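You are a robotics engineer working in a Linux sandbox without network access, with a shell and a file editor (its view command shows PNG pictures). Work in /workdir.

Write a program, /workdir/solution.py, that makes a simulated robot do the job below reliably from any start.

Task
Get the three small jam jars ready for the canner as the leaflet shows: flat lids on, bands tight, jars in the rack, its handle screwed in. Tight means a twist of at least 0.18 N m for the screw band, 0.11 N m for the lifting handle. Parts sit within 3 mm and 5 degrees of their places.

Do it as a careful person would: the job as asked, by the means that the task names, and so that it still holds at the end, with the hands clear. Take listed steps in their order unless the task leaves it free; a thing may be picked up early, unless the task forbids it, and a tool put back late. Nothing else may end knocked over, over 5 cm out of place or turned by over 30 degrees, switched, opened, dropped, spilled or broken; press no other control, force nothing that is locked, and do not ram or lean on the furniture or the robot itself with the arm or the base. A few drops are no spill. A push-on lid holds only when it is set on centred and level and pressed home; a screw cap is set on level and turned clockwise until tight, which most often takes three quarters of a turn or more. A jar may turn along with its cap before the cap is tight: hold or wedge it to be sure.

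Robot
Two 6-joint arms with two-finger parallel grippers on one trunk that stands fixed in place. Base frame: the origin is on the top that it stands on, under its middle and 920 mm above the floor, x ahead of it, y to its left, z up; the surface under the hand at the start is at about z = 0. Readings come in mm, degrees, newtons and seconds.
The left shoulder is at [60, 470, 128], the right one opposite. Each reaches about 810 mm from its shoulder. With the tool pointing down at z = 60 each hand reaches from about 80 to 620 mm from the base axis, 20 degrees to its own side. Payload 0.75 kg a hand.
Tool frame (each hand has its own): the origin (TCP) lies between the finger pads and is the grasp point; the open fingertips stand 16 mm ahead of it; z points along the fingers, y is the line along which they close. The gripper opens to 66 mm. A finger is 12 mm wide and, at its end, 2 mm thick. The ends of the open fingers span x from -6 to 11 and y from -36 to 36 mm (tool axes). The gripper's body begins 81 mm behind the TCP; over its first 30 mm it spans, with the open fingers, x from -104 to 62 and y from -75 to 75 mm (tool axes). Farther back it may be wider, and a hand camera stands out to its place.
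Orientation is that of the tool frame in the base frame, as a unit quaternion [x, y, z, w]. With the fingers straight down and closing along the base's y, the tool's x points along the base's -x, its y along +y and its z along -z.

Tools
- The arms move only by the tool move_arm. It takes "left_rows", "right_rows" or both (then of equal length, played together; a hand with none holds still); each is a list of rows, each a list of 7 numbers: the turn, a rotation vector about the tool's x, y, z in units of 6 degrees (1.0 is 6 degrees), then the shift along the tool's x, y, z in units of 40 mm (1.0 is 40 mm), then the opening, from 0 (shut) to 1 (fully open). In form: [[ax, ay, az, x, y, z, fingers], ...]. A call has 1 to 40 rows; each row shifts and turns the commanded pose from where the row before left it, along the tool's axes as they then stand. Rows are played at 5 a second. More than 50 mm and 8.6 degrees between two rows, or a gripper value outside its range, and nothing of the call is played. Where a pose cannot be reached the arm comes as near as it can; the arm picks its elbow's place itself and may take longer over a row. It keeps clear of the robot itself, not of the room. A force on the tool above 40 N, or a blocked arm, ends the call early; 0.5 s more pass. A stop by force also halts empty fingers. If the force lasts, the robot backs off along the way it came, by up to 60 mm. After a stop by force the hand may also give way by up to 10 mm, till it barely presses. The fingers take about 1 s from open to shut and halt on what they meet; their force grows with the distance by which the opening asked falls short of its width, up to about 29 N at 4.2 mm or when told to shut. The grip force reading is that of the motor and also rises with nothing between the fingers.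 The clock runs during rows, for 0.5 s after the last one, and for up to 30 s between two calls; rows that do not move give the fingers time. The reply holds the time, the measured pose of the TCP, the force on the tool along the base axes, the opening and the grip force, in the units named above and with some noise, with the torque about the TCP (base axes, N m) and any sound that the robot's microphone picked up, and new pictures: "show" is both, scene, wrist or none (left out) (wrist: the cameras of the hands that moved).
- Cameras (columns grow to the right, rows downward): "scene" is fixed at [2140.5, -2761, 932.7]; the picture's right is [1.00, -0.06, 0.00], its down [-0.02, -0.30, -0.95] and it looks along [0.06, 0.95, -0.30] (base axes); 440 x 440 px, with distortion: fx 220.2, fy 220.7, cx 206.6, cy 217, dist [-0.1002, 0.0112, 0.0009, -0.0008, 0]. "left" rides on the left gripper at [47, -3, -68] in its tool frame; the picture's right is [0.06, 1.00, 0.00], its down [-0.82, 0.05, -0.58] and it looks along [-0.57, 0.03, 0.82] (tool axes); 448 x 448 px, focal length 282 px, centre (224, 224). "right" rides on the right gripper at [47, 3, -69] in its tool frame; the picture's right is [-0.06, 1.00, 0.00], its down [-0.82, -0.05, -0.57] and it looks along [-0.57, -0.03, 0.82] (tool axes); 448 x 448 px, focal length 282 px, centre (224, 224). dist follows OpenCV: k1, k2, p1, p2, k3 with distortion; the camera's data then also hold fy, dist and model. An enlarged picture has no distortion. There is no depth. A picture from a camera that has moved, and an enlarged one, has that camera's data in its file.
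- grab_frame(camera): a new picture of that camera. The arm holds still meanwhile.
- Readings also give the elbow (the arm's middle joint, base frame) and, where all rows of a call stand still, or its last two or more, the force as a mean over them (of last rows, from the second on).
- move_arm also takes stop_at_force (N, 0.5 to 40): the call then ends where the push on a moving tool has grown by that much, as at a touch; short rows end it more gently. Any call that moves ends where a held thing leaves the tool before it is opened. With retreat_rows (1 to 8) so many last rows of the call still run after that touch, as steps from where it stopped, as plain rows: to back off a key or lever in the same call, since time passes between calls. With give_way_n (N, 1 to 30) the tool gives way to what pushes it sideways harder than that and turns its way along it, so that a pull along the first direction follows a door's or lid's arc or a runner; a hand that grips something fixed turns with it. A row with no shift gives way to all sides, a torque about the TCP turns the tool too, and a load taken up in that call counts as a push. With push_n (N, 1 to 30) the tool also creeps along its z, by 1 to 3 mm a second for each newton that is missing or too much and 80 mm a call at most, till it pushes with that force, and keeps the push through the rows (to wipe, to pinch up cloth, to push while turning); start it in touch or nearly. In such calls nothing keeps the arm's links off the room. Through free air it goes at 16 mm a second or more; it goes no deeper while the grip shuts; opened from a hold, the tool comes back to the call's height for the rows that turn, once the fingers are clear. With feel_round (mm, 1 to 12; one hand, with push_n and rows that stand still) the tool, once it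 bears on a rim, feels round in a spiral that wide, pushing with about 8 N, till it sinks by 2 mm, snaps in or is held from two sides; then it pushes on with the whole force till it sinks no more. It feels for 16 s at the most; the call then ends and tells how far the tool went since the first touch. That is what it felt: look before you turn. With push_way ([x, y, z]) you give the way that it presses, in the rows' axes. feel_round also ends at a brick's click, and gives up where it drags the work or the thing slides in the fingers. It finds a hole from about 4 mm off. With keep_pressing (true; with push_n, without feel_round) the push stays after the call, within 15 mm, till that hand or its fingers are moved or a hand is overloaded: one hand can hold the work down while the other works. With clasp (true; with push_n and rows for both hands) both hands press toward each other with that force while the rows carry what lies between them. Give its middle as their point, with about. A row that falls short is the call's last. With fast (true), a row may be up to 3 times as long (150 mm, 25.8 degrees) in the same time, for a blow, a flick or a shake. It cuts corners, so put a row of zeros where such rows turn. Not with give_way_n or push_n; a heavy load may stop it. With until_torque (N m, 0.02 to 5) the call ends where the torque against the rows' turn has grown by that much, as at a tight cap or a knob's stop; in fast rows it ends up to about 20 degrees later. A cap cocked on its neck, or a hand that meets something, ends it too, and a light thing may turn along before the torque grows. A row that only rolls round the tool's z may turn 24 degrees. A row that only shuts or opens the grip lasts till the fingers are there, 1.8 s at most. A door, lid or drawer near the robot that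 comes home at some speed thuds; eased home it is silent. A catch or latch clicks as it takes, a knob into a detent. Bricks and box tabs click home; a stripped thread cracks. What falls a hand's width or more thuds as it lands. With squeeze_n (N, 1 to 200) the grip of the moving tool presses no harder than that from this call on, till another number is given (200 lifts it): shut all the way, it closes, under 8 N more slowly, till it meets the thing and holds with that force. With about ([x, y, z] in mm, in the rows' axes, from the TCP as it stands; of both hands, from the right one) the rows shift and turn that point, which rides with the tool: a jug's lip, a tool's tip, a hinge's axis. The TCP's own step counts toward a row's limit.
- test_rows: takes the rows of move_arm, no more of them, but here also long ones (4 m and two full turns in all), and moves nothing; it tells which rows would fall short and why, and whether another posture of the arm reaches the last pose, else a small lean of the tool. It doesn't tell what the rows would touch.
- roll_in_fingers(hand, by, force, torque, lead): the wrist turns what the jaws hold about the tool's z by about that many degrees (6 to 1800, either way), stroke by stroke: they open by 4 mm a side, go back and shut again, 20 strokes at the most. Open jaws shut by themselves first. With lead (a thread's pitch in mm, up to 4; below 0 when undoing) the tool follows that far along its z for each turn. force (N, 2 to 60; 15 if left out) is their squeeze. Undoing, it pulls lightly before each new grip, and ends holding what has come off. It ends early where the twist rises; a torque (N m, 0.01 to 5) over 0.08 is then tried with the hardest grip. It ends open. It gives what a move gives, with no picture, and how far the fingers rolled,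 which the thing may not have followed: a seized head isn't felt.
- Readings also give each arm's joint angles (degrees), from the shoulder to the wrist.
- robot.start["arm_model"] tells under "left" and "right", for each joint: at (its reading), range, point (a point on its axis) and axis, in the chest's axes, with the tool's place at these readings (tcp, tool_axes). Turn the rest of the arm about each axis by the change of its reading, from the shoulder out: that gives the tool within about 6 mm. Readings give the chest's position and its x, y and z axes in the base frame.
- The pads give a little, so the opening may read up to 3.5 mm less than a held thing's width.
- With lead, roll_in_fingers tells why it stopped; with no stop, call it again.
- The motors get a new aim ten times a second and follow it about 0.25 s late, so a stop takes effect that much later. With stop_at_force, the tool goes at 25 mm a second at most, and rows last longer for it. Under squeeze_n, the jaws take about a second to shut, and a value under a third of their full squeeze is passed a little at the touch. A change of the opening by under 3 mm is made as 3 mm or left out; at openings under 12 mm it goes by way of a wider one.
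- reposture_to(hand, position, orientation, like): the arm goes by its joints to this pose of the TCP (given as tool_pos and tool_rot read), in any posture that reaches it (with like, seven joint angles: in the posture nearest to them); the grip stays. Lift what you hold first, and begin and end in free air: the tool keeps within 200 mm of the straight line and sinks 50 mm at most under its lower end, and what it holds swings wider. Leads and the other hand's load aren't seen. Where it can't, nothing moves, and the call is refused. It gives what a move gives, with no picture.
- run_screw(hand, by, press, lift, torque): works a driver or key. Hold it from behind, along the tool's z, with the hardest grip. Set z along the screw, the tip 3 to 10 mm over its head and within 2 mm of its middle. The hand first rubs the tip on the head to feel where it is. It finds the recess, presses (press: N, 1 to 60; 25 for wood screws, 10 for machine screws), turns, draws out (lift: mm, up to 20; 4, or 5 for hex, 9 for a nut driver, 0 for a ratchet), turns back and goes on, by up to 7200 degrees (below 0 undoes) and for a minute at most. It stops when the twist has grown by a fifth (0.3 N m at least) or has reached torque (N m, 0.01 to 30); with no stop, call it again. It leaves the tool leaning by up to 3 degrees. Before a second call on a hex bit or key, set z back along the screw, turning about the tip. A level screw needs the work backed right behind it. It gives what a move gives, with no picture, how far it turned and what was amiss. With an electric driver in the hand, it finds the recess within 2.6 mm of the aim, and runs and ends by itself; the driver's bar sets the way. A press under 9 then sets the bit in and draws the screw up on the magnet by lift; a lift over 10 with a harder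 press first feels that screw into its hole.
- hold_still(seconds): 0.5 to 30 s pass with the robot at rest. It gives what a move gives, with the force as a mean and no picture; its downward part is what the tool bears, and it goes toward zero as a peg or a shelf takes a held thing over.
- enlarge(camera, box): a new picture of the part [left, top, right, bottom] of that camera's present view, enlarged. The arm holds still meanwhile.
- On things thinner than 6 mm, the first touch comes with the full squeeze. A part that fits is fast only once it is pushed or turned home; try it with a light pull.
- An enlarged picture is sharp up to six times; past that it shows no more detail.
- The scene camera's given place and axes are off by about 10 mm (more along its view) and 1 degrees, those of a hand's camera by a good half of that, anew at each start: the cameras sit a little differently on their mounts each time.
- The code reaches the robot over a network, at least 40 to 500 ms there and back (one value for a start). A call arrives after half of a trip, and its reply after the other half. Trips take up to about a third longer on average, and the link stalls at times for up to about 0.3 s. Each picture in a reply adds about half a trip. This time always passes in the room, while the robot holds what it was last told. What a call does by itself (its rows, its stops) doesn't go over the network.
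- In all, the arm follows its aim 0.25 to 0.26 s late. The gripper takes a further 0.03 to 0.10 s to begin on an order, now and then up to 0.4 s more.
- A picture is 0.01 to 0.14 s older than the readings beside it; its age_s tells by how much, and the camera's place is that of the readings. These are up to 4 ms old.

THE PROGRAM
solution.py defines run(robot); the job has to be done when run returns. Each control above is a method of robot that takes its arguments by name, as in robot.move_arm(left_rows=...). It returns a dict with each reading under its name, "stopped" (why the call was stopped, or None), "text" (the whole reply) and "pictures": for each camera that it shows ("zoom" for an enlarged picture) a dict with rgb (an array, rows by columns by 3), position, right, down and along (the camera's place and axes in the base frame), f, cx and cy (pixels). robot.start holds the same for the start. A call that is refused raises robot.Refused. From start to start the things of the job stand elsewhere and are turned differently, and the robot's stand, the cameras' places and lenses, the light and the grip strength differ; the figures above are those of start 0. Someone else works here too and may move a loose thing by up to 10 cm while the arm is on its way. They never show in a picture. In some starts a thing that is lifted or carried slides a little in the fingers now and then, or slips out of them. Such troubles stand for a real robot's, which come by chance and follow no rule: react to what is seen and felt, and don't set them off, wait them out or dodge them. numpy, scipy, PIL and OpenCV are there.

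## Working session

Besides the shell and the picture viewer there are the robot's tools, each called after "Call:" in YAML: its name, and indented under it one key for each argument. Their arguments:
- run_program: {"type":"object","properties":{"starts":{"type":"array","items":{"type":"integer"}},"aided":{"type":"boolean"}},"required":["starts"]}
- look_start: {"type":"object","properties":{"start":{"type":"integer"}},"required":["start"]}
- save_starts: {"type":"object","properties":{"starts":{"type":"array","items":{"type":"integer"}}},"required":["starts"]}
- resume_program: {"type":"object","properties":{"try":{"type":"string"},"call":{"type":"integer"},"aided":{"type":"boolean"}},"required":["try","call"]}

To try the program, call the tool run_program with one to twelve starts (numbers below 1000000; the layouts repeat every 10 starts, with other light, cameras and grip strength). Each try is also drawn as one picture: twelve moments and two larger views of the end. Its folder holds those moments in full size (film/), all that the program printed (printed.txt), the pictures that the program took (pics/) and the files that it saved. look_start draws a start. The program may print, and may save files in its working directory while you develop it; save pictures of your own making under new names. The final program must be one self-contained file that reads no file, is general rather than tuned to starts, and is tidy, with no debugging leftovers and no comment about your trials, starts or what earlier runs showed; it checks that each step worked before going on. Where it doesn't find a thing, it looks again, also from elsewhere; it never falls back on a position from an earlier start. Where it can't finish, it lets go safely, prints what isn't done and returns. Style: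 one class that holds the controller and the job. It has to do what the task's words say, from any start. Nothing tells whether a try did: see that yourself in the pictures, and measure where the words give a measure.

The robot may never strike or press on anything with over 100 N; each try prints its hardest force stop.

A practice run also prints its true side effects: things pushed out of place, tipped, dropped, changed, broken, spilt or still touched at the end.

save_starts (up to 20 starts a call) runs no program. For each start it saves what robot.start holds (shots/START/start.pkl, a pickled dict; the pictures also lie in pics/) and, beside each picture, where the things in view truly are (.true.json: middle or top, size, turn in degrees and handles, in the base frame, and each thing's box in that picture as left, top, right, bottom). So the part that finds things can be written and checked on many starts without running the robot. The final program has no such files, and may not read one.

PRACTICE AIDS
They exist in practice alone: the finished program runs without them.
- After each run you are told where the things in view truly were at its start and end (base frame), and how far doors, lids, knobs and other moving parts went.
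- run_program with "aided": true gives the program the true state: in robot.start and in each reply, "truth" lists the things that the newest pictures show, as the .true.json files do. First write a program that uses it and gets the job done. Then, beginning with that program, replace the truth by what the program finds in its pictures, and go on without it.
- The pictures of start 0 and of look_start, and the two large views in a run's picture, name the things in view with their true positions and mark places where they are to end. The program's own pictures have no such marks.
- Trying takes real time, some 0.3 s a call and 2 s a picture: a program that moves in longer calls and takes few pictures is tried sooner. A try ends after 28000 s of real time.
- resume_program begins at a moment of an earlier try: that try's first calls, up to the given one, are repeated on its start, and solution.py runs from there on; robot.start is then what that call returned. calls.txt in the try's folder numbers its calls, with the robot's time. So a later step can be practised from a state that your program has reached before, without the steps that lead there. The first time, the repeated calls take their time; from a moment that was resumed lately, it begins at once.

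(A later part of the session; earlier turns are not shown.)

```bash
cd /workdir && cat src/n_job.py
```

```text
    # ------------------------------------------------------------ taking and setting down

    def placed(self, kind, place):
        return next((part for part in self.parts if part.place == place and part.kind in (kind, "closed jar")), None)

    def lacking(self, kind):
        """The places that have no part of this kind yet."""
        return [place for place in ((STUD,) if kind == "handle" else CUPS) if not self.placed(kind, place)]

    def loose(self, kind):
        return [part for part in self.parts if part.kind.endswith(kind) and part.place is None]

    def base_of(self, kind, place):
        return self.rack if SEATS[kind][0] == "rack" else self.placed(SEATS[kind][0], place)

    def seat(self, kind, place):
        """The frame in which a part rests when it has been set on."""
        base = self.base_of(kind, place)
        return pose(np.eye(3), apply(base.frame, SPOTS[place] * (base is self.rack) + SEATS[kind][1] * UP))

    def nearest_hand(self, part):
        return min(HANDS, key=lambda hand: np.linalg.norm(part.frame[:3, 3] - self.arms[hand].shoulder))

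    def pick(self, hand, part, held):
        arm, grasp = self.arms[hand], GRASPS[part.kind]
        tool = self.pose_at(hand, part, held, part.frame)[1]
        if tool is None:
            raise Setback("no way to take the " + part.kind)
        arm.opening = grasp.open
        self.travel(hand, backed(tool, grasp.back + 25))
        self.take_hold(hand, part, tool)
        self.lift(hand, part, grasp.rise)

    def take_hold(self, hand, part, tool):
        """From over a part: makes sure of where it is, goes down and shuts the fingers on it."""
        grasp, before = GRASPS[part.kind], part.frame
        self.confirm(hand, part)
        tool = shifted(tool, part.frame[:3, 3] - before[:3, 3])
        self.glide(hand, backed(tool, grasp.back))
        self.settle(hand, backed(tool, grasp.back), 1.5)
        self.glide(hand, tool, 8)
        self.settle(hand, tool, 0.7)
        if grasp.dip:
            self.glide(hand, backed(tool, -grasp.dip), 2, free=False)
        self.shut(hand, part.kind)

    def shut(self, hand, kind):
        self.grip(hand, 0)
        if not self.grips(hand, kind):
            raise Setback("the fingers did not shut on the " + kind)

    def take_load(self, hand, part, origin):
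        """Notes that the fingers have a part, centred between them, and where to put it back."""
        arm, held = self.arms[hand], inverse(self.tool(hand)) @ part.frame
        arm.load, arm.origin = part, origin
        arm.held = shifted(held, -apply(held, grip_height(part.kind, held) * UP)[1] * np.array([0, 1, 0]))

    def lift(self, hand, part, rise):
        self.take_load(hand, part, part.frame)
        self.glide(hand, shifted(self.tool(hand), rise * UP))
        if not self.grips(hand, part.kind):
            raise Setback("the %s did not come along" % part.kind)

    def over(self, hand, tool, frame):
        """The pose nearest to the given one in which the hand has its load at the frame."""
        held = self.arms[hand].held
        tool = swung(tool, tool[:3, 3], turn_between((tool @ held)[:3, 2], frame[:3, 2]))
        return shifted(tool, frame[:3, 3] - (tool @ held)[:3, 3])

    def carry(self, hand, frame):
        """Takes the load over a frame. Returns the tool pose for setting it down there."""
        arm, grasp = self.arms[hand], GRASPS[self.arms[hand].load.kind]
        tool = self.pose_at(hand, arm.load, arm.held, shifted(frame, 1.5 * grasp.dip * UP))[1]
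        if tool is None:
            raise Setback("no way to set down the " + arm.load.kind)
        self.travel(hand, shifted(self.over(hand, tool, frame), grasp.rise * UP))
        return tool

    def set_down(self, hand, tool, frame):
        """From over the frame: lowers the load on to it and lets go. A lid is let go just over
        it, where the fingertips would else come down on the jar's rim."""
        arm, kind = self.arms[hand], self.arms[hand].load.kind
        entry = GRASPS[kind].entry
        for attempt in range(5):
            self.glide(hand, shifted(self.over(hand, tool, frame), entry * UP))
            self.check_load(hand)
            tool = shifted(self.over(hand, tool, frame), (attempt > 1) * level(attempt * 120 * DEG))
            tips = apply(tool, [[-6, 0, 16], [6, 0, 16]])[:, 2].min() - frame[2, 3]
            release = max(-1.5, 2.5 - tips) if kind == "lid" else -1.5
            self.settle(hand, shifted(tool, entry * UP), 0.5, min(2.5, entry / 4), arm.held[:3, 3])
            self.glide(hand, shifted(tool, release * UP), 3, free=False)
            arm.load.frame = self.tool(hand) @ arm.held
            self.note("down", arm.load, arm.load.frame, 0, [], frame)
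            if arm.load.frame[2, 3] - frame[2, 3] < max(release, 0) + 2.8:
                break
        else:
            if kind not in DISCS:
                raise Setback("the %s does not go down into its place" % kind)
        self.let_go(hand, kind)

    def let_go(self, hand, kind):
        grasp, self.arms[hand].load = GRASPS[kind], None
        self.grip(hand, grasp.open)
        self.glide(hand, backed(self.tool(hand), grasp.back + 25))

    def sits(self, part, place):
        if self.base_of(part.kind, place) is None:
            return False
        off = part.frame[:3, 3] - self.seat(part.kind, place)[:3, 3]
        return (np.linalg.norm(off[:2]) < (2.6 if part.kind == "lid" else 4) and -10 < off[2] < 2.5
                and tilt_of(part.frame) < 4 * DEG)

    def inspect(self, place, hand=None):
        """Looks at a place on the rack and takes over what is there. What is there but does
        not sit counts as loose. Returns the uppermost part, or None."""
        stack = [new_part(kind, pose(np.eye(3), apply(self.rack.frame, SPOTS[place] + height * UP)))
                 for kind, height in STACKS[place].items()]
        known = self.stack_of(stack[0].frame, stack[0])[1:]
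        placed = {part.kind: part for part in known if part.place is not None}
        self.parts += stack
        top = self.sight(hand or self.nearest_hand(stack[0]), *stack, *(part for part in known if part.place is None),
                         tries=2 if known else 1)
        self.forget(known + stack)
        if top is None:
            return None
        under = [placed.get(part.kind, part) for part in stack[1:]
                 if top.kind in DISCS and part.kind != top.kind and top.frame[2, 3] > 60]
        for part in under:
            part.place = place
        self.parts[1:1] = [top] + under
        if top.kind in STACKS[place] and self.sits(top, place):
            if top.kind == "band":
                self.forget(under)
                top.kind = "closed jar"
            top.place, top.tight = place, top.kind in placed and placed[top.kind].tight
        return top

    def look_over(self):
        self.locate(self.nearest_hand(self.rack), self.rack)
        for place in (STUD, *CUPS):
            self.inspect(place)

    def forget(self, parts):
        self.parts = [part for part in self.parts if not any(part is other for other in parts)]

    def free_frames(self, part):
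        """Frames in which a part can be put down with room round it, nearest first."""
        spots = np.mgrid[(*(slice(low + 60, high - 60, 25) for low, high in WORK_AREA.T), slice(0, 1))].reshape(3, -1).T
        spots = spots[(np.abs(off_boards(self.boards, spots)) > 45)
                      & (distance_to(self.solids([part]), spots + 20 * UP) > 55 + HEIGHT[part.kind] / 4)]
        for spot in sorted(spots, key=lambda spot: np.linalg.norm(spot - middle_of(part))):
            spot = spot + ground_height(self.boards, spot) * UP
            if part.kind != "handle":
                yield pose(np.eye(3), spot)
            if part.kind not in DISCS and tilt_of(part.frame) > 50 * DEG:
                radius = max(piece[3] for piece in BULK[part.kind])
                yield from (lying(part.kind, spot + radius * UP, angle * DEG) for angle in range(0, 360, 45))

    def ways_to_take(self, part):
        """Each hand and hold with which a part can be picked up, the best first."""
        ways = [(cost + self.pose_at(hand, part, held, part.frame)[0], hand, held)
                for cost, held in holds_for(part.kind, part.frame, for_seat=False) for hand in HANDS]
        return [way[1:] for way in sorted(ways, key=lambda way: way[0]) if np.isfinite(way[0])]

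    def shunt(self, part, seat):
        """Puts a part that cannot be taken straight to its seat down somewhere handier."""
        ways = self.ways_to_take(part)[:12]
        for frame in itertools.islice(self.free_frames(part), 400):
            way = next((way for way in ways if self.pose_at(way[0], part, way[1], frame)[0] < 3), None)
            if way and self.plan_transfer(part, frame, seat):
                self.pick(way[0], part, way[1])
                self.set_down(way[0], self.carry(way[0], frame), frame)
                return True
        return False

    def plan_meeting(self, giver, kind, held, spot):
        """Two tool poses over a spot, in which the other hand can take a disc crosswise from the giver."""
        hands, local, room, options = (giver, OTHER[giver]), hand_points(GRASPS[kind].open), self.room(), []
        for rotation in Rotation.from_quat(self.draws.normal(size=(2500, 4))).as_matrix():
            frame = pose(rotation, spot + self.draws.uniform([-50, -50, 170], [50, 50, 260]))
            across = pose(turn(self.draws.choice([-90, 90]) * DEG * UP), np.zeros(3))
            tools, cost = (frame @ inverse(held), frame @ across @ inverse(holding(kind, 0))), 0
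            for (hand, tool), back in itertools.product(zip(hands, tools), (0, 45)):
                cost += strain(self.arms[hand], backed(tool, back)) if cost < np.inf else 0
            options.append((cost, tools))
        for cost, tools in sorted(options, key=lambda option: option[0]):
            if np.isinf(cost):
                return None
            room.other = arm_points(self.arms[giver], posture_for(self.arms[giver], tools[0]), local)
            if np.isfinite(self.crowding(hands[1], tools[1], local, room)
                           + self.crowding(giver, tools[0], local, self.room())):
                return tools
        return None

    def hand_over(self, part, seat):
        """Rights a lid or a band that lies on its top or edge, by passing it from hand to hand."""
        for giver, held in self.ways_to_take(part)[:6]:
            taker, upright = OTHER[giver], holding(part.kind, 0)
            frames = (frame for frame in self.free_frames(part)
                      if self.pose_at(taker, part, upright, frame)[0] < 2 and self.plan_transfer(part, frame, seat))
            for frame in itertools.islice(frames, 0, 12, 4):
                if tools := self.plan_meeting(giver, part.kind, held, frame[:3, 3]):
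                    self.pick(giver, part, held)
                    self.meet(giver, *tools, frame)
                    self.set_down(taker, self.carry(taker, frame), frame)
                    return True
        return False

    def meet(self, giver, offering, taking, frame):
        """Passes the giver's load to the other hand, which is to put it down at the frame."""
        arm, taker = self.arms[giver], OTHER[giver]
        part, grasp = arm.load, GRASPS[arm.load.kind]
        self.travel(giver, offering)
        self.check_load(giver)
        part.frame = self.tool(giver) @ arm.held
        taking = swung(taking, taking[:3, 3], turn_between(taking[:3, 2], -part.frame[:3, 2]))
        taking = shifted(taking, part.frame[:3, 3] - (taking @ holding(part.kind, 0))[:3, 3])
        self.arms[taker].opening = grasp.open
        self.travel(taker, backed(taking, grasp.back + 25), alone=False)
        self.take_hold(taker, part, taking)
        self.take_load(taker, part, frame)
        self.let_go(giver, part.kind)

    def mount(self, kind):
        """Takes a loose part of this kind to a free place, and looks how it sits there."""
        def urgency(part):
            distance = np.linalg.norm(part.frame[:2, 3] - self.rack.frame[:2, 3])
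            covered = any(0 < (middle_of(other) - middle_of(part))[2] and other.place is None
                          and np.linalg.norm(middle_of(other) - middle_of(part)) < 45 for other in self.parts[1:])
            return covered, distance > 110, tilt_of(part.frame) < 50 * DEG, distance

        loose = self.loose(kind)[:len(self.lacking(kind))]
        if not loose:
            raise Setback("no %s is to be seen" % kind)
        crowd = np.mean([part.frame[:3, 3] for part in loose], 0)
        places = sorted(self.lacking(kind), key=lambda place: -np.linalg.norm(self.seat(kind, place)[:3, 3] - crowd))
        for part in sorted(loose, key=urgency):
            self.locate(self.nearest_hand(part), part)
            seats = {place: self.seat(part.kind, place) for place in places}
            for place, seat in seats.items():
                if plan := self.plan_transfer(part, part.frame, seat):
                    return self.transfer(*plan, part, place)
            if (self.hand_over if kind in DISCS else self.shunt)(part, seats[places[0]]):
                return
        raise Setback("the %s cannot be taken to its place" % kind)

    def transfer(self, hand, held, part, place):
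        base = self.base_of(part.kind, place)
        if not any(base is other for other in self.stack_of(part.frame, part)):
            self.locate(hand, base)
        self.pick(hand, part, held)
        self.put(hand, self.carry(hand, self.seat(part.kind, place)), place)

    def put(self, hand, tool, place):
        """From over a place on the rack: sets the load down there, and looks how it sits."""
        kind = self.arms[hand].load.kind
        if not self.rack_stands(hand):
            self.locate(hand, self.rack)
            tool = self.carry(hand, self.seat(kind, place))
        self.set_down(hand, tool, self.seat(kind, place))
        top = self.inspect(place, hand)
        if top is None or top.kind not in (kind, "closed jar"):
            raise Setback("the %s is not where it was put" % kind)

    # ------------------------------------------------------------ screwing

    def plan_screwing(self, part):
        """The hand that can best turn a part from straight above, its first pose, and its stroke."""
        grasp, options = GRASPS[part.kind], []
        room, local = self.room(self.stack_of(part.frame, part)), hand_points(grasp.open)
        point = apply(part.frame, (grasp.height + grasp.depth) * UP)
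        for hand, arm in self.arms.items():
            start, run = None, 0
            for roll in np.arange(-160, 161, 10) * DEG:
                tool = pose(pointing(azimuth_of(point - arm.shoulder), 0, roll), point)
                poses = [tool, backed(tool, grasp.back + 25)]
                cost = strain(arm, backed(tool, grasp.back + 25 if part.kind == "handle" else grasp.rise))
                if np.isfinite(cost) and all(np.isfinite(self.crowding(hand, p, local, room)) for p in poses):
                    start, run = (tool, 0) if start is None else (start, run + 10 * DEG)
                    options.append((np.linalg.norm(point - arm.shoulder) / 200 - run, hand, start, run))
                else:
                    start = None
        if not options or max(option[3] for option in options) < 60 * DEG:
            raise Setback("no room to turn the " + part.kind)
        return min(options, key=lambda option: option[0])[1:]

    def stroke(self, hand, angle, step, pitch=0.0, press=0.0, **options):
        """Turns clockwise by the wrist alone, following a thread down and pressing (by mm of the
        arm's give). Tells whether the twist rose."""
        arm = self.arms[hand]
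        lower = self.posture(hand, shifted(self.tool(hand), -(0.5 + pitch * angle / (2 * np.pi)) * UP), arm.joints)
        change = angle * clockwise(arm) + (lower - arm.joints) * (pitch > 0)
        shares = np.linspace(0, 1, int(np.ceil(angle / step)) + 1)[1:, None]
        commands, _ = self.lead(hand, arm.joints + press * downwards(arm) + shares * change)
        if press:
            self.play({hand: commands[:1] * 2})
        return self.play({hand: commands}, **options)

    def twist_reading(self, hand):
        return self.reply[hand + "_moment"][2]

    def tighten(self, hand, kind, friction, press=0.0):
        """Winds the wrist on in small steps. Tells whether the twist got as high as it should."""
        arm, firm = self.arms[hand], 0
        self.stroke(hand, 0.3 * DEG, DEG, press=press)
        for _ in range(30):
            twist = self.twist_reading(hand) - friction
            self.note("twist", None, None, twist, [])
            firm = firm + 1 if twist > TWIST[kind] else 0
            if firm == 2:
                return True
            step = 0 if firm else np.clip((TWIST[kind] + 0.04 - twist) * 3, 0.3, 1) * DEG
            self.play({hand: [arm.command + step * clockwise(arm)] * 2})
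        return False

    def regrip(self, hand, part, tool):
        """Lets go of a part, rolls back to the tool pose's turn and takes it again at its middle."""
        grasp = GRASPS[part.kind]
        sunk = self.tool(hand)[2, 3] - grasp.height - grasp.depth
        self.grip(hand, grasp.open)
        part.frame = pose(np.eye(3), [*part.frame[:2, 3], sunk])
        tool = pose(tool[:3, :3], apply(part.frame, (grasp.height + grasp.depth) * UP))
        self.drive(hand, self.sweep(hand, self.arms[hand].joints, self.posture(hand, tool)))
        self.confirm(hand, part)
        self.settle(hand, pose(tool[:3, :3], apply(part.frame, (grasp.height + grasp.depth) * UP)), 0.6)
        self.shut(hand, part.kind)

    def begin_screwing(self, part):
        hand, tool, angle = self.plan_screwing(part)
        grasp = GRASPS[part.kind]
        self.arms[hand].opening = grasp.open
        self.travel(hand, backed(tool, grasp.back + 25))
        self.take_hold(hand, part, tool)
        return hand, tool, angle

    def screw_handle(self, handle):
        """Screws the handle down. The hand presses the rack to the top, so that it stays put."""
        hand, tool, angle = self.begin_screwing(handle)
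        for _ in range(int(2600 * DEG / angle)):
            rose = self.stroke(hand, angle - 30 * DEG, 3 * DEG, PITCH["handle"], press=3, until_torque=0.12)
            self.note("stroke", handle, self.tool(hand), rose, [])
            if rose and self.tighten(hand, "handle", 0.04, press=3):
                break
            self.regrip(hand, handle, tool)
        else:
            raise Setback("the handle does not get tight")
        self.let_go(hand, "handle")
        self.locate(hand, self.rack)
        self.locate(hand, handle)
        handle.tight = handle.frame[2, 3] - self.rack.frame[2, 3] < BOSS_TOP + 2

    def screw_band(self, jar):
        """Runs a band down in the rack, where the jar then turns along, and tightens it in the air."""
        hand, tool, angle = self.begin_screwing(jar)
        for _ in range(int(1100 * DEG / angle) + 1):
            top = jar.frame[2, 3]
            self.stroke(hand, angle, 6 * DEG, PITCH[jar.kind], press=2)
            self.note("stroke", jar, self.tool(hand), 0, [])
            self.regrip(hand, jar, tool)
            if (top - jar.frame[2, 3] < 0.4 * PITCH[jar.kind] * angle / (2 * np.pi)
                    or jar.frame[2, 3] < self.seat(jar.kind, jar.place)[2, 3] + 0.7):
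                break
        self.tighten_aloft(hand, jar, angle)

    def plan_holding(self, hand, jar):
        """Where a hand that has a jar by its band takes it, and the other hand's pose at its body."""
        arm, room, options = self.arms[hand], self.room([jar]), []
        inward = level(azimuth_of(arm.shoulder - jar.frame[:3, 3]))
        for rise, pull, lean in itertools.product((115, 135, 155, 180), (0, 25, 50), (90, 80)):
            way, held = rise * UP + pull * inward, inverse(pose(pointing(0, lean * DEG), -WAIST * UP))
            cost, side = self.best_pose(OTHER[hand], "jar", held, shifted(jar.frame, way), room, 90, 0)
            options.append((cost + rise / 150 + pull / 25 + strain(arm, shifted(self.tool(hand), way)), way, side))
        cost, way, side = min(options, key=lambda option: option[0])
        if np.isinf(cost):
            raise Setback("no room to hold a jar")
        return way, side

    def tighten_aloft(self, hand, jar, angle):
        """Lifts the jar by its band over its cup, holds it with the other hand and tightens."""
        arm, helper, rise = self.arms[hand], OTHER[hand], GRASPS[jar.kind].rise
        way, side = self.plan_holding(hand, jar)
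        self.lift(hand, jar, rise)
        self.glide(hand, shifted(self.tool(hand), way - rise * UP))
        self.arms[helper].opening = FULL_OPENING
        self.travel(helper, backed(side, 90), alone=False)
        self.check_load(hand)
        side = pose(side[:3, :3], apply(self.tool(hand) @ arm.held, -WAIST * UP))
        self.glide(helper, backed(side, 50))
        self.settle(helper, backed(side, 50), 1.5)
        self.glide(helper, side, 8)
        self.settle(helper, side, 0.9)
        self.shut(helper, "jar")
        jar.tight = any(self.stroke(hand, 38 * DEG, DEG, until_torque=0.08) and self.tighten(hand, jar.kind, 0.04)
                        for _ in range(int(angle / (45 * DEG))))
        self.relax(hand)
        self.let_go(helper, "jar")
        self.rest(helper)
        self.anchor(hand)
        self.glide(hand, shifted(self.tool(hand), rise * UP - way))
        self.put(hand, self.tool(hand), jar.place)

    # ------------------------------------------------------------ the job

    def undone(self):
        """What is still to do, in the leaflet's order, as (words, action, argument)."""
        def mounting(kind, words):
            return [(words, self.mount, kind)] * len(self.lacking(kind))

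        def screwing(kind, words, action):
            return [(words, action, part) for part in self.parts
                    if part.kind == kind and part.place is not None and not part.tight]

        return (mounting("jar", "a jar into the rack") + mounting("lid", "a lid on to its jar")
                + screwing("closed jar", "a band tight", self.screw_band) + mounting("band", "a band on to its jar")
                + mounting("handle", "the handle on to the rack") + screwing("handle", "the handle tight", self.screw_handle))

    def withdraw(self, hand, direction):
        """Moves the hand a little way in a direction, as far as its reach allows."""
        for distance in (60, 30, 15):
            target = shifted(self.tool(hand), distance * direction)
            if np.isfinite(strain(self.arms[hand], target)):
                return self.glide(hand, target)

    def recover(self):
        """Puts back what is held and takes both hands out of the way."""
        for hand in sorted(HANDS, key=lambda hand: self.arms[hand].load is not None):
            arm = self.arms[hand]
            arm.command = arm.joints
            self.anchor(hand)
            if arm.load is not None and self.grips(hand, arm.load.kind):
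                try:
                    self.withdraw(hand, UP / 2)
                    self.set_down(hand, self.carry(hand, arm.origin), arm.origin)
                except Setback as setback:
                    print("Could not put back the %s: %s" % (arm.load.kind, setback))
            if arm.load is not None:
                self.forget([arm.load])
                arm.load = None
            if arm.opening < FULL_OPENING or self.tool(hand)[2, 3] < 200:
                self.relax(hand)
                self.grip(hand, FULL_OPENING)
                self.withdraw(hand, -self.tool(hand)[:3, 2])
            self.rest(hand)

    def attempt(self, number):
        """Takes stock, and works until all is done and has been looked over."""
        if number:
            self.recover()
        if self.rack is None:
            doubtful = self.take_stock(self.calibrate())
            self.add_stands()
        else:
            doubtful = self.take_stock(self.survey(SURVEY + OTHER_SURVEYS[number % 3]))
            self.look_over()
        self.search(doubtful)
        for _ in range(40):
            if not self.undone():
                return
            _, action, argument = self.undone()[0]
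            action(argument)
            if not self.undone():
                self.look_over()

    def work(self):
        for number in range(14):
            try:
                self.attempt(number)
                break
            except (Setback, self.robot.Refused) as setback:
                print("Setback:", setback)
                self.note("setback", None, None, 0, [])
        with contextlib.suppress(Setback, self.robot.Refused):
            self.recover()
        for words, _, _ in self.undone():
            print("Not done:", words)


def run(robot):
    Canner(robot).work()
```

```bash
cd /workdir && cat src/f_find.py src/e_fit.py
```

```text
# ---------------------------------------------------------------- finding parts

CELL = 1.5
GRID = WORK_AREA[0] - 30, tuple(int(count) for count in (np.ptp(WORK_AREA, axis=0) + 60) / CELL)


def colours(view):
    """How jam-coloured, how red and how smooth each pixel is, from 0 to 1."""
    red, green, blue = cv2.split(cv2.GaussianBlur(np.log(view.rgb.astype(np.float32) + 6), (0, 0), 1))
    purple, warm = (tone - np.median(tone[view.free > 0]) for tone in (red + blue - 2 * green, red - green))
    grey = view.tones.mean(2)
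    grain = np.abs(cv2.GaussianBlur(grey, (0, 0), 0.8) - cv2.GaussianBlur(grey, (0, 0), 2.5))
    grain = cv2.medianBlur(np.clip(grain * 2000, 0, 255).astype(np.uint8), 9).astype(np.float32)
    bright = red - np.median(red[view.free > 0])
    return np.clip(cv2.merge([purple / 0.25 - 0.3, np.minimum(warm / 0.3 - 1, bright / 0.3 + 1.5),
                              1 - grain / float(np.percentile(grain[view.free > 0], 70) + 1)]), 0, 1)


def sight_weight(view, height):
    """How well a view shows each cell of a level plane."""
    (corner, size), eye = GRID, view.camera[:3, 3]
    x, y = (np.float32(corner[k] - eye[k]) + CELL * np.arange(size[k], dtype=np.float32) for k in (0, 1))
    drop = float(max(eye[2] - height, 1))
    steepness = drop ** 2 / (drop ** 2 + x ** 2 + y[:, None] ** 2)
    return steepness ** 2 * from_above(view, view.free, height, *GRID, CELL)


def colour_map(views, channel, height, power):
    """For each cell, how well the views agree on one of the colours there at that height."""
    total, seen = 0.0, 0.1 ** power
    for view in views:
        if not hasattr(view, "colours"):
            view.colours = colours(view)
        weight = sight_weight(view, height) ** (power / 2)
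        total = total + weight * from_above(view, view.colours[..., channel], height, *GRID, CELL)
        seen = seen + weight
    return total / seen


def ring_maps(views, patterns, height):
    """For each set of radii and each cell, how well the views agree on such circles round it at that height."""
    across, seen = np.zeros((2, *GRID[1][::-1]), np.float32), 0.0
    for view in views:
        weight = sight_weight(view, height)
        flat = cv2.GaussianBlur(from_above(view, view.tones, height, *GRID, CELL), (0, 0), 0.7)
        dx, dy = (cv2.Sobel(flat, -1, *order) / 8 for order in ((1, 0), (0, 1)))
        xx, yy, xy = (cv2.transform(a * b, np.ones((1, 3))) for a, b in ((dx, dx), (dy, dy), (dx, dy)))
        across += np.array([xx - yy, 2 * xy]) * cv2.erode(weight, np.ones((5, 5))) / (xx + yy + 0.02 ** 2)
        seen = seen + weight
    maps = []
    for radii in patterns:
        span = int(max(radii) / CELL) + 3
        y, x = CELL * np.mgrid[-span:span + 1, -span:span + 1]
        rings = [np.exp(-0.5 * ((np.hypot(x, y) - radius) / 1.1) ** 2) for radius in radii]
        rings = sum(ring / ring.sum() for ring in rings) / len(rings)
        total = sum(cv2.filter2D(field, -1, rings * wave(2 * np.arctan2(y, x)))
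                    for field, wave in zip(across, (np.cos, np.sin)))
        maps.append(total / (cv2.filter2D(seen, -1, rings) + 0.15))
    return np.array(maps)


def cell_of(point):
    return tuple(int(round(value)) for value in (np.asarray(point[:2]) - GRID[0]) / CELL)


def peaks(score, floor, count, spacing, taken=NOTHING):
    """Where the map's summits lie that are above the floor and not on a solid, best first."""
    score, found = score.copy(), []
    for solid in taken:
        cv2.circle(score, cell_of(solid), int((solid[6] + 18) / CELL), 0, -1)
    while score.max() > floor and len(found) < count:
        row, column = np.unravel_index(score.argmax(), score.shape)
        found.append(np.r_[GRID[0] + CELL * np.array([column, row]), 0])
        cv2.circle(score, cell_of(found[-1]), int(spacing / CELL), 0, -1)
    return found


def best_views(views, point, count=5):
    """The views that show a point best."""
    def worth(view):
        sight = point - view.camera[:3, 3]
        spots = project(view, point + 20 * np.array([level(angle) for angle in np.arange(6) * np.pi / 3]))
        free = cv2.remap(view.free, spots[None].astype(np.float32), None, cv2.INTER_NEAREST).mean()
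        return free * (sight @ view.camera[:3, 2] > 0) * -sight[2] / (sight @ sight)
    return sorted(views, key=worth, reverse=True)[:count]


def find_boards(views, taken):
    """The two boards, as smooth patches of their size on the speckled top: frames and half sizes."""
    smooth, boards = colour_map(views, 2, BOARD_TOP / 2, 4).astype(np.float32), []
    for solid in taken:
        cv2.circle(smooth, cell_of(solid), int(solid[6] / CELL), 0, -1)
    y, x = CELL * np.mgrid[-110:111, -110:111]

    def match(half, angle):
        inward = -np.max(np.abs(np.dstack([x, y, 0 * x]) @ turn(angle * UP))[..., :2] - half, 2)
        rim = np.tanh(inward / 2 - 2) * np.exp(-np.abs(inward - 4) / 12)
        fit = cv2.filter2D(smooth, -1, (rim / rim.clip(0).sum()).astype(np.float32), borderType=cv2.BORDER_CONSTANT)
        return fit.max(), pose(turn(angle * UP), peaks(fit, -1, 1, 0)[0]), half

    for half in BOARDS:
        rough = max(np.arange(0, 180, 3) * DEG, key=lambda angle: match(half, angle)[0])
        boards.append(max((match(half, rough + step * DEG) for step in range(-2, 3)), key=lambda fit: fit[0])[1:])
        cv2.circle(smooth, cell_of(boards[-1][0][:3, 3]), int(max(half) / CELL), 0, -1)
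    return boards


def lying(kind, middle, azimuth):
    """The frame of a part on its side, with the middle of its axis at that point."""
    rotation = turn(azimuth * UP) @ turn([0, np.pi / 2, 0])
    return pose(rotation, middle - rotation[:, 2] * HEIGHT[kind] / 2)


def find_rack(views, taken, yaw):
    """The rack's frame, turned as near to the given yaw as its three cups allow, and its score."""
    fits = []
    for spot in peaks(ring_maps(views, [(84.7,)], 7.6)[0], 0.05, 3, 60, taken):
        near = best_views(views, spot, 4)
        fits += [fit_part(near, "rack", pose(turn((yaw + step * DEG) * UP), spot), [2, 2, 0.5], [0, 0, 0.12])
                 for step in (-45, -15, 15, 45)]
    return max(fits, key=lambda fit: fit[1], default=(None, 0))


def summits(maps, heights, floor, count, spacing, taken):
    """The peaks of maps for several heights, each at the height where it is strongest."""
    return [spot + heights[np.argmax(maps[(slice(None), *cell_of(spot)[::-1])])] * UP
            for spot in peaks(maps.max(0), floor, count, spacing, taken)]


def guesses(views, kind, boards, taken):
    """Frames in which a loose part of this kind may be, a list for each likely spot."""
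    def about(middle, axes):
        return [aimed(kind, pose(np.eye(3), middle - SHAPES[kind].middle * UP), axis) for axis in axes]

    def patches(colour, heights, blur):
        return np.array([cv2.GaussianBlur(colour_map(views, colour, height, 1), (0, 0), blur) for height in heights])

    if kind == "handle":
        heights = (16, 40, 70, 100, 122, 140)
        return [about(spot, [UP] if spot[2] > 110 else cone(85, 18) + cone(45, 12) * int(spot[2] > 50))
                for spot in summits(patches(1, heights, 5), heights, 0.15, 4, 40, taken)]
    if kind == "jar":
        heights = JAM_LEVEL + np.array([1, 6, 11])
        mouths = np.array([ring_maps(views, [(21.4, 24.5)], height)[0] for height in heights])
        mouths = summits(mouths, heights, 0.25, 8, 40, taken)
        return [[pose(np.eye(3), mouth - JAM_LEVEL * UP) for mouth in mouths if np.hypot(*(mouth - spot)[:2]) < 30]
                + [lying(kind, spot + (ground_height(boards, spot) + 28) * UP, angle * DEG) for angle in range(0, 360, 30)]
                for spot in peaks(patches(0, [30], 9)[0], 0.3, 5, 55, taken)]
    patterns, top = ([(9.4, 24.6), (19.5, 24.6)], 1) if kind == "lid" else ([(19.9, 28), (27.4,)], 5)
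    heights = (3, 8, 13, 18, 23, 28, 33, 87, 96)
    maps = np.array([ring_maps(views, patterns, height).max(0) for height in heights])
    return [about(spot - top * UP, [UP, -UP]) for spot in summits(maps, heights, 0.2, 16, 25, taken)]


def find_loose(views, kind, boards, taken):
    """All that looks like a loose part of this kind, as (frame, score, kind)."""
    found = []
    for frames in guesses(views, kind, boards, taken):
        near = best_views(views, apply(frames[0], SHAPES[kind].middle * UP))
        frame, score = best_of(fit_part(near, kind, frame, [3, 3, 3], [0.13, 0.13, 0], axes=frame[:3, :3])
                               for frame in frames)
        if np.all((WORK_AREA[0] + 12 < frame[:2, 3]) & (frame[:2, 3] < WORK_AREA[1] - 10)):
            found.append((frame, score, kind))
    return found


# ---------------------------------------------------------------- fitting parts to pictures

# Edges are circles as (x, y, z, radius, weight, seen). The two letters tell what is seen of one
# from over it and from under it: all, the near half, the far half, or nothing.
# Walls are (radius, low, high, weight). The middle is the height of what is seen best, the size
# a radius that takes in the edges.
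SHAPES = {
    "jar": SimpleNamespace(
        edges=[(0, 0, JAM_LEVEL, 21.4, 1.5, "an"), (0, 0, 0.8, 27.6, 0.7, "na"), (0, 0, 73.5, 24.2, 0.4, "fn")],
        walls=[(28, 4, 54, 1)], middle=50, size=50),
    "lid": SimpleNamespace(
        edges=[(0, 0, 3.8, 24.6, 1, "a-"), (0, 0, 4, 9.4, 1, "a-"),
               (0, 0, 2, 24.6, 1, "-a"), (0, 0, 2, 20.3, 0.5, "-a"), (0, 0, 0, 19, 0.5, "-a")],
        walls=[], middle=3, size=25),
    "band": SimpleNamespace(
        edges=[(0, 0, 15, 19.9, 1.5, "a-"), (0, 0, 15, 26.9, 0.6, "a-"), (0, 0, 13.8, 28.4, 0.8, "an"),
               (0, 0, 0, 28.4, 0.7, "na"), (0, 0, 0, 26.2, 1, "-a"), (0, 0, 12.7, 19.9, 1.2, "-a")],
        walls=[(28.4, 2, 12, 1)], middle=10, size=30),
    "handle": SimpleNamespace(
        edges=[(0, 0, 129, 10.8, 1.5, "an"), (0, 0, 124, 15.6, 0.3, "an"), (0, 0, 105.5, 15.6, 0.3, "na"),
               (0, 0, 0, 6.9, 1.2, "na"), (0, 0, 12, 6.9, 0.6, "nn")],
        walls=[(6.9, 1, 12, 1.5), (5, 20, 95, 1.2), (15.5, 106, 122, 0.4)], middle=112, size=75),
    "rack": SimpleNamespace(
        edges=[(0, 0, 7.6, 84.7, 0.7, "a-"), (0, 0, BOSS_TOP, 9, 1, "a-")]
        + [(*spot[:2], CUP_RIM, radius, 1, "a-") for spot in CUP_SPOTS for radius in (32, 34)]
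        + [(*spot[:2], RACK_FLOOR, 29, 0.7, "f-") for spot in CUP_SPOTS]
        + [(*(-58 / 48 * spot[:2]), 7.6, 9.1, 1, "a-") for spot in CUP_SPOTS], walls=[], middle=20, size=88),
}
SHAPES["closed jar"] = SHAPES["band"]
NOTHING = np.zeros((0, 8))


def outline(kind, frame, eye):
    """Points on a part's visible edges, with the edges' directions and weights."""
    eye, rows = apply(inverse(frame), eye), []
    for x, y, z, radius, weight, seen in SHAPES[kind].edges:
        angles = np.linspace(0, 2 * np.pi, int(np.clip(2.4 * radius, 30, 90)), endpoint=False)
        outward = np.c_[np.cos(angles), np.sin(angles), 0 * angles]
        rim = [x, y, z] + radius * outward
        near = np.sum((eye - rim) * outward, 1) >= 0
        letter = seen[0] if eye[2] > z + 15 else seen[1] if eye[2] < z - 15 else "n"
        shown = near & (letter in "an") | ~near & (letter in "af")
        rows.append(np.c_[rim, np.cross(UP, outward), np.full(len(rim), weight)][shown])
    for radius, low, high, weight in SHAPES[kind].walls:
        for side in (-1, 1) * int(np.hypot(*eye[:2]) > 1.3 * radius):
            angle = azimuth_of(eye) + side * np.arccos(radius / np.hypot(*eye[:2]))
            rows.append([[*(radius * level(angle) + z * UP), *UP, weight] for z in np.arange(low, high, 2.5)])
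    rows = np.vstack(rows)
    if kind == "handle":
        rows = rows[(rows[:, 2] > 100) | ~hidden(solids_of(kind, np.eye(4))[-1:], rows[:, :3], eye)]
    return apply(frame, rows[:, :3]), rows[:, 3:6] @ frame[:3, :3].T, rows[:, 6]


def mask_out(view, corners):
    """Marks what lies between these points of the tool frame as not free."""
    pixels = np.clip(project(view, apply(view.tool, corners)), -2e4, 2e4)
    cv2.fillConvexPoly(view.free, cv2.convexHull(pixels.astype(np.int32)), 0)


def prepare(view):
    """Adds the log tones and the mask of the pixels that the hand's own fingers leave free."""
    view.tones = np.log(view.rgb.astype(np.float32) + 25)
    view.free = np.ones(view.rgb.shape[:2], np.uint8)
    for side in (-1, 1):
        mask_out(view, [[x, side * (view.opening / 2 + y), z] for z, width, thickness in ((17, 7, 4), (-40, 19, 31))
                        for x in (-width, width) for y in (-1, thickness)])
    return view


def edge_profiles(view, kind, frame, reach, screens):
    """For each outline point, how strong an edge lies at each distance across it (in steps of
    about a pixel), and how far a nudge of the part moves the point that way."""
    eye = view.camera[:3, 3]
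    points, tangents, weights = outline(kind, frame, eye)
    if len(points) < 12:
        return None
    pixels = project(view, points)
    along = project(view, points + 0.01 * tangents) - pixels
    along /= np.linalg.norm(along, axis=1)[:, None] + 1e-12
    across = along[:, ::-1] * [1, -1]
    shown = cv2.remap(view.free, pixels[None].astype(np.float32), None, cv2.INTER_NEAREST)[0] > 0
    shown &= (points - eye) @ view.camera[:3, 2] > 20
    if len(screens) and shown.any():
        shown[shown] = ~hidden(screens, points[shown], eye)
    if shown.sum() < 12:
        return None
    points, pixels, along, across = points[shown], pixels[shown], along[shown], across[shown]
    slope = np.stack([np.sum((project(view, points + 0.01 * axis) - pixels) * across, 1) / 0.01
                      for axis in np.eye(3)], 1)
    per_mm = np.median(np.linalg.norm(slope, axis=1))
    step = max(0.5, reach * per_mm / 30)
    tones = cv2.GaussianBlur(view.tones, (0, 0), max(0.6, 0.7 * step))
    spots = pixels[:, None] + step * np.arange(-31, 32)[:, None] * across[:, None]
    strip = sum(cv2.remap(tones, (spots + k * max(1, 0.5 * per_mm) * along[:, None]).astype(np.float32),
                          None, cv2.INTER_LINEAR, borderMode=cv2.BORDER_REPLICATE) for k in range(-2, 3)) / 5
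    change = np.linalg.norm(strip[:, 2:] - strip[:, :-2], axis=2) / min(step, 1)
    ridge = np.maximum(change - 0.8 * cv2.blur(change, (9, 1)), 0)
    return SimpleNamespace(strength=ridge / (ridge + 0.06), points=points, slope=slope / step,
                           weights=weights[shown], share=weights[shown].sum() / weights.sum())


def edge_value(edges, steps, blur):
    """Mean edge strength under the outline after each of these steps, less their unlikeliness."""
    table = cv2.GaussianBlur(edges.strength, (0, 1), blur, sigmaY=1e-3)
    table[:, [0, -1]] = table.mean()
    spots = np.clip(np.rint(steps @ edges.slope.T + 30), 0, 60).astype(int)
    return table[np.arange(len(table)), spots] @ edges.weights - 0.003 * np.sum((steps + edges.state) ** 2, 1)


def climb(edges, step):
    """Draws the outline on to the edges near it. Returns the value reached and the step."""
    for width in (3, 2.5, 2, 2, 1.5, 1.5, 1.2, 1.2, 1.2, 1.2):
        miss = np.arange(-30, 31) - (edges.slope @ step)[:, None]
        near = edges.strength ** 2 * np.exp(-0.5 * (miss / width) ** 2)
        gain = 150 * edges.weights / (near.sum(1) + 0.05 * width) / width ** 2
        step = step + np.linalg.solve(edges.slope.T * (gain * near.sum(1)) @ edges.slope + np.eye(6),
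                                      1.3 * edges.slope.T @ (gain * np.sum(near * miss, 1)) - step - edges.state)
    return edge_value(edges, step[None], 0.6)[0], step


def fit_part(views, kind, guess, shift_spread, turn_spread, screens=NOTHING, axes=np.eye(3), pivot=None):
    """Fits a part's edges to the views, where the screens do not hide them. The spreads say how
    far it may be from the guess, along and about the axes. Returns its frame and a score."""
    spread = np.zeros((6, 6))
    spread[:3, :3], spread[3:, 3:] = axes * shift_spread, axes * turn_spread
    middle = pose(np.eye(3), (SHAPES[kind].middle if pivot is None else pivot) * UP)
    state, frame = np.zeros(6), guess
    reach = 2.2 * max(shift_spread) + 25 * max(turn_spread) + 2
    draws = np.random.default_rng(0).normal(size=(1500, 6))
    for stage, reach in enumerate([reach, max(reach / 3, 2.5), 2.0, 1.5]):
        profiles = [p for p in (edge_profiles(view, kind, frame, reach, screens) for view in views) if p]
        if not profiles:
            return guess, 0.0
        strength, points, slope, weights = (np.concatenate([getattr(p, name) for p in profiles])
                                            for name in ("strength", "points", "slope", "weights"))
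        slope = np.c_[slope, np.cross(points - (frame @ middle)[:3, 3], slope)] @ spread
        edges = SimpleNamespace(strength=strength, slope=slope, weights=weights / weights.sum(), state=state)
        starts = np.zeros((1, 6))
        if stage < 2:
            scatter = np.linalg.inv(np.eye(6) + slope.T @ slope / len(slope) / 8 ** 2)
            starts = np.vstack([starts, draws @ np.linalg.cholesky(scatter).T])
            starts = starts[np.argsort(-edge_value(edges, starts, 1.5))[:4]]
        score, step = max((climb(edges, start) for start in starts), key=lambda result: result[0])
        state = state + step
        frame = nudged(guess @ middle, spread @ state) @ inverse(middle)
    return frame, score * min(1, 4 * max(p.share for p in profiles))


def aimed(kind, frame, axis):
    """The part's frame turned about its middle, so that its axis points that way."""
    middle = apply(frame, SHAPES[kind].middle * UP)
    if np.dot(frame[:3, 2], axis) < 0:
        frame = swung(frame, middle, np.pi * frame[:3, 0])
    return swung(frame, middle, turn_between(frame[:3, 2], axis))


def cone(tilt, count):
    return [UP * np.cos(tilt * DEG) + level(angle) * np.sin(tilt * DEG) for angle in np.arange(count) * 2 * np.pi / count]


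def best_of(fits):
    return max(fits, key=lambda fit: fit[1])


def closer_fit(views, kind, guess, screens, anyhow=False):
    """The best fit near the guess, or lying anyhow at that spot. A part is taken to be
    level, or to lie level, unless a tilt fits clearly better."""
    def fitted(axis, tilt, doubt, start=guess):
        start = aimed(kind, start, axis)
        shift = [3, 3, 6 if kind == "jar" and abs(axis[2]) < 0.7 else 3]
        frame, score = fit_part(views, kind, start, shift, [*tilt, 0], screens, slope_axes(start))
        return frame, score - doubt

    if kind == "rack":
        return fit_part(views, kind, guess, [3, 3, 1], [0.003, 0.003, 0.05], screens)
    axes = [guess[:3, 2]] + [-guess[:3, 2]] * (kind in DISCS)
    if abs(guess[2, 2]) > 0.7 and kind != "handle":
        axes += [np.sign(guess[2, 2]) * axis for axis in cone(13, 5)]
    if anyhow:
        axes += [face * axis for face in (1, -1) for tilt, count in ((0, 1), (20, 6), (42, 10), (64, 14), (85, 16))
                 for axis in cone(tilt, count)]
    frame, score = best_of(fitted(axis, (0.1, 0.1), 0.03 + 0.03 * (axis @ guess[:3, 2] < 0.9)) for axis in axes)
    axis = frame[:3, 2]
    if abs(axis[2]) > 0.7:
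        return best_of([(frame, score), fitted(np.sign(axis[2]) * UP, (0.003, 0.003), 0, frame)])
    return best_of([(frame, score), fitted(unit(axis * [1, 1, 0]), (0.003, 0.1), 0, frame)])


def slope_axes(frame):
    """A level axis across the part, a second one across it, and its own axis, as columns."""
    across = level(azimuth_of(frame[:3, 2]) + np.pi / 2)
    return np.c_[across, np.cross(frame[:3, 2], across), frame[:3, 2]]
```

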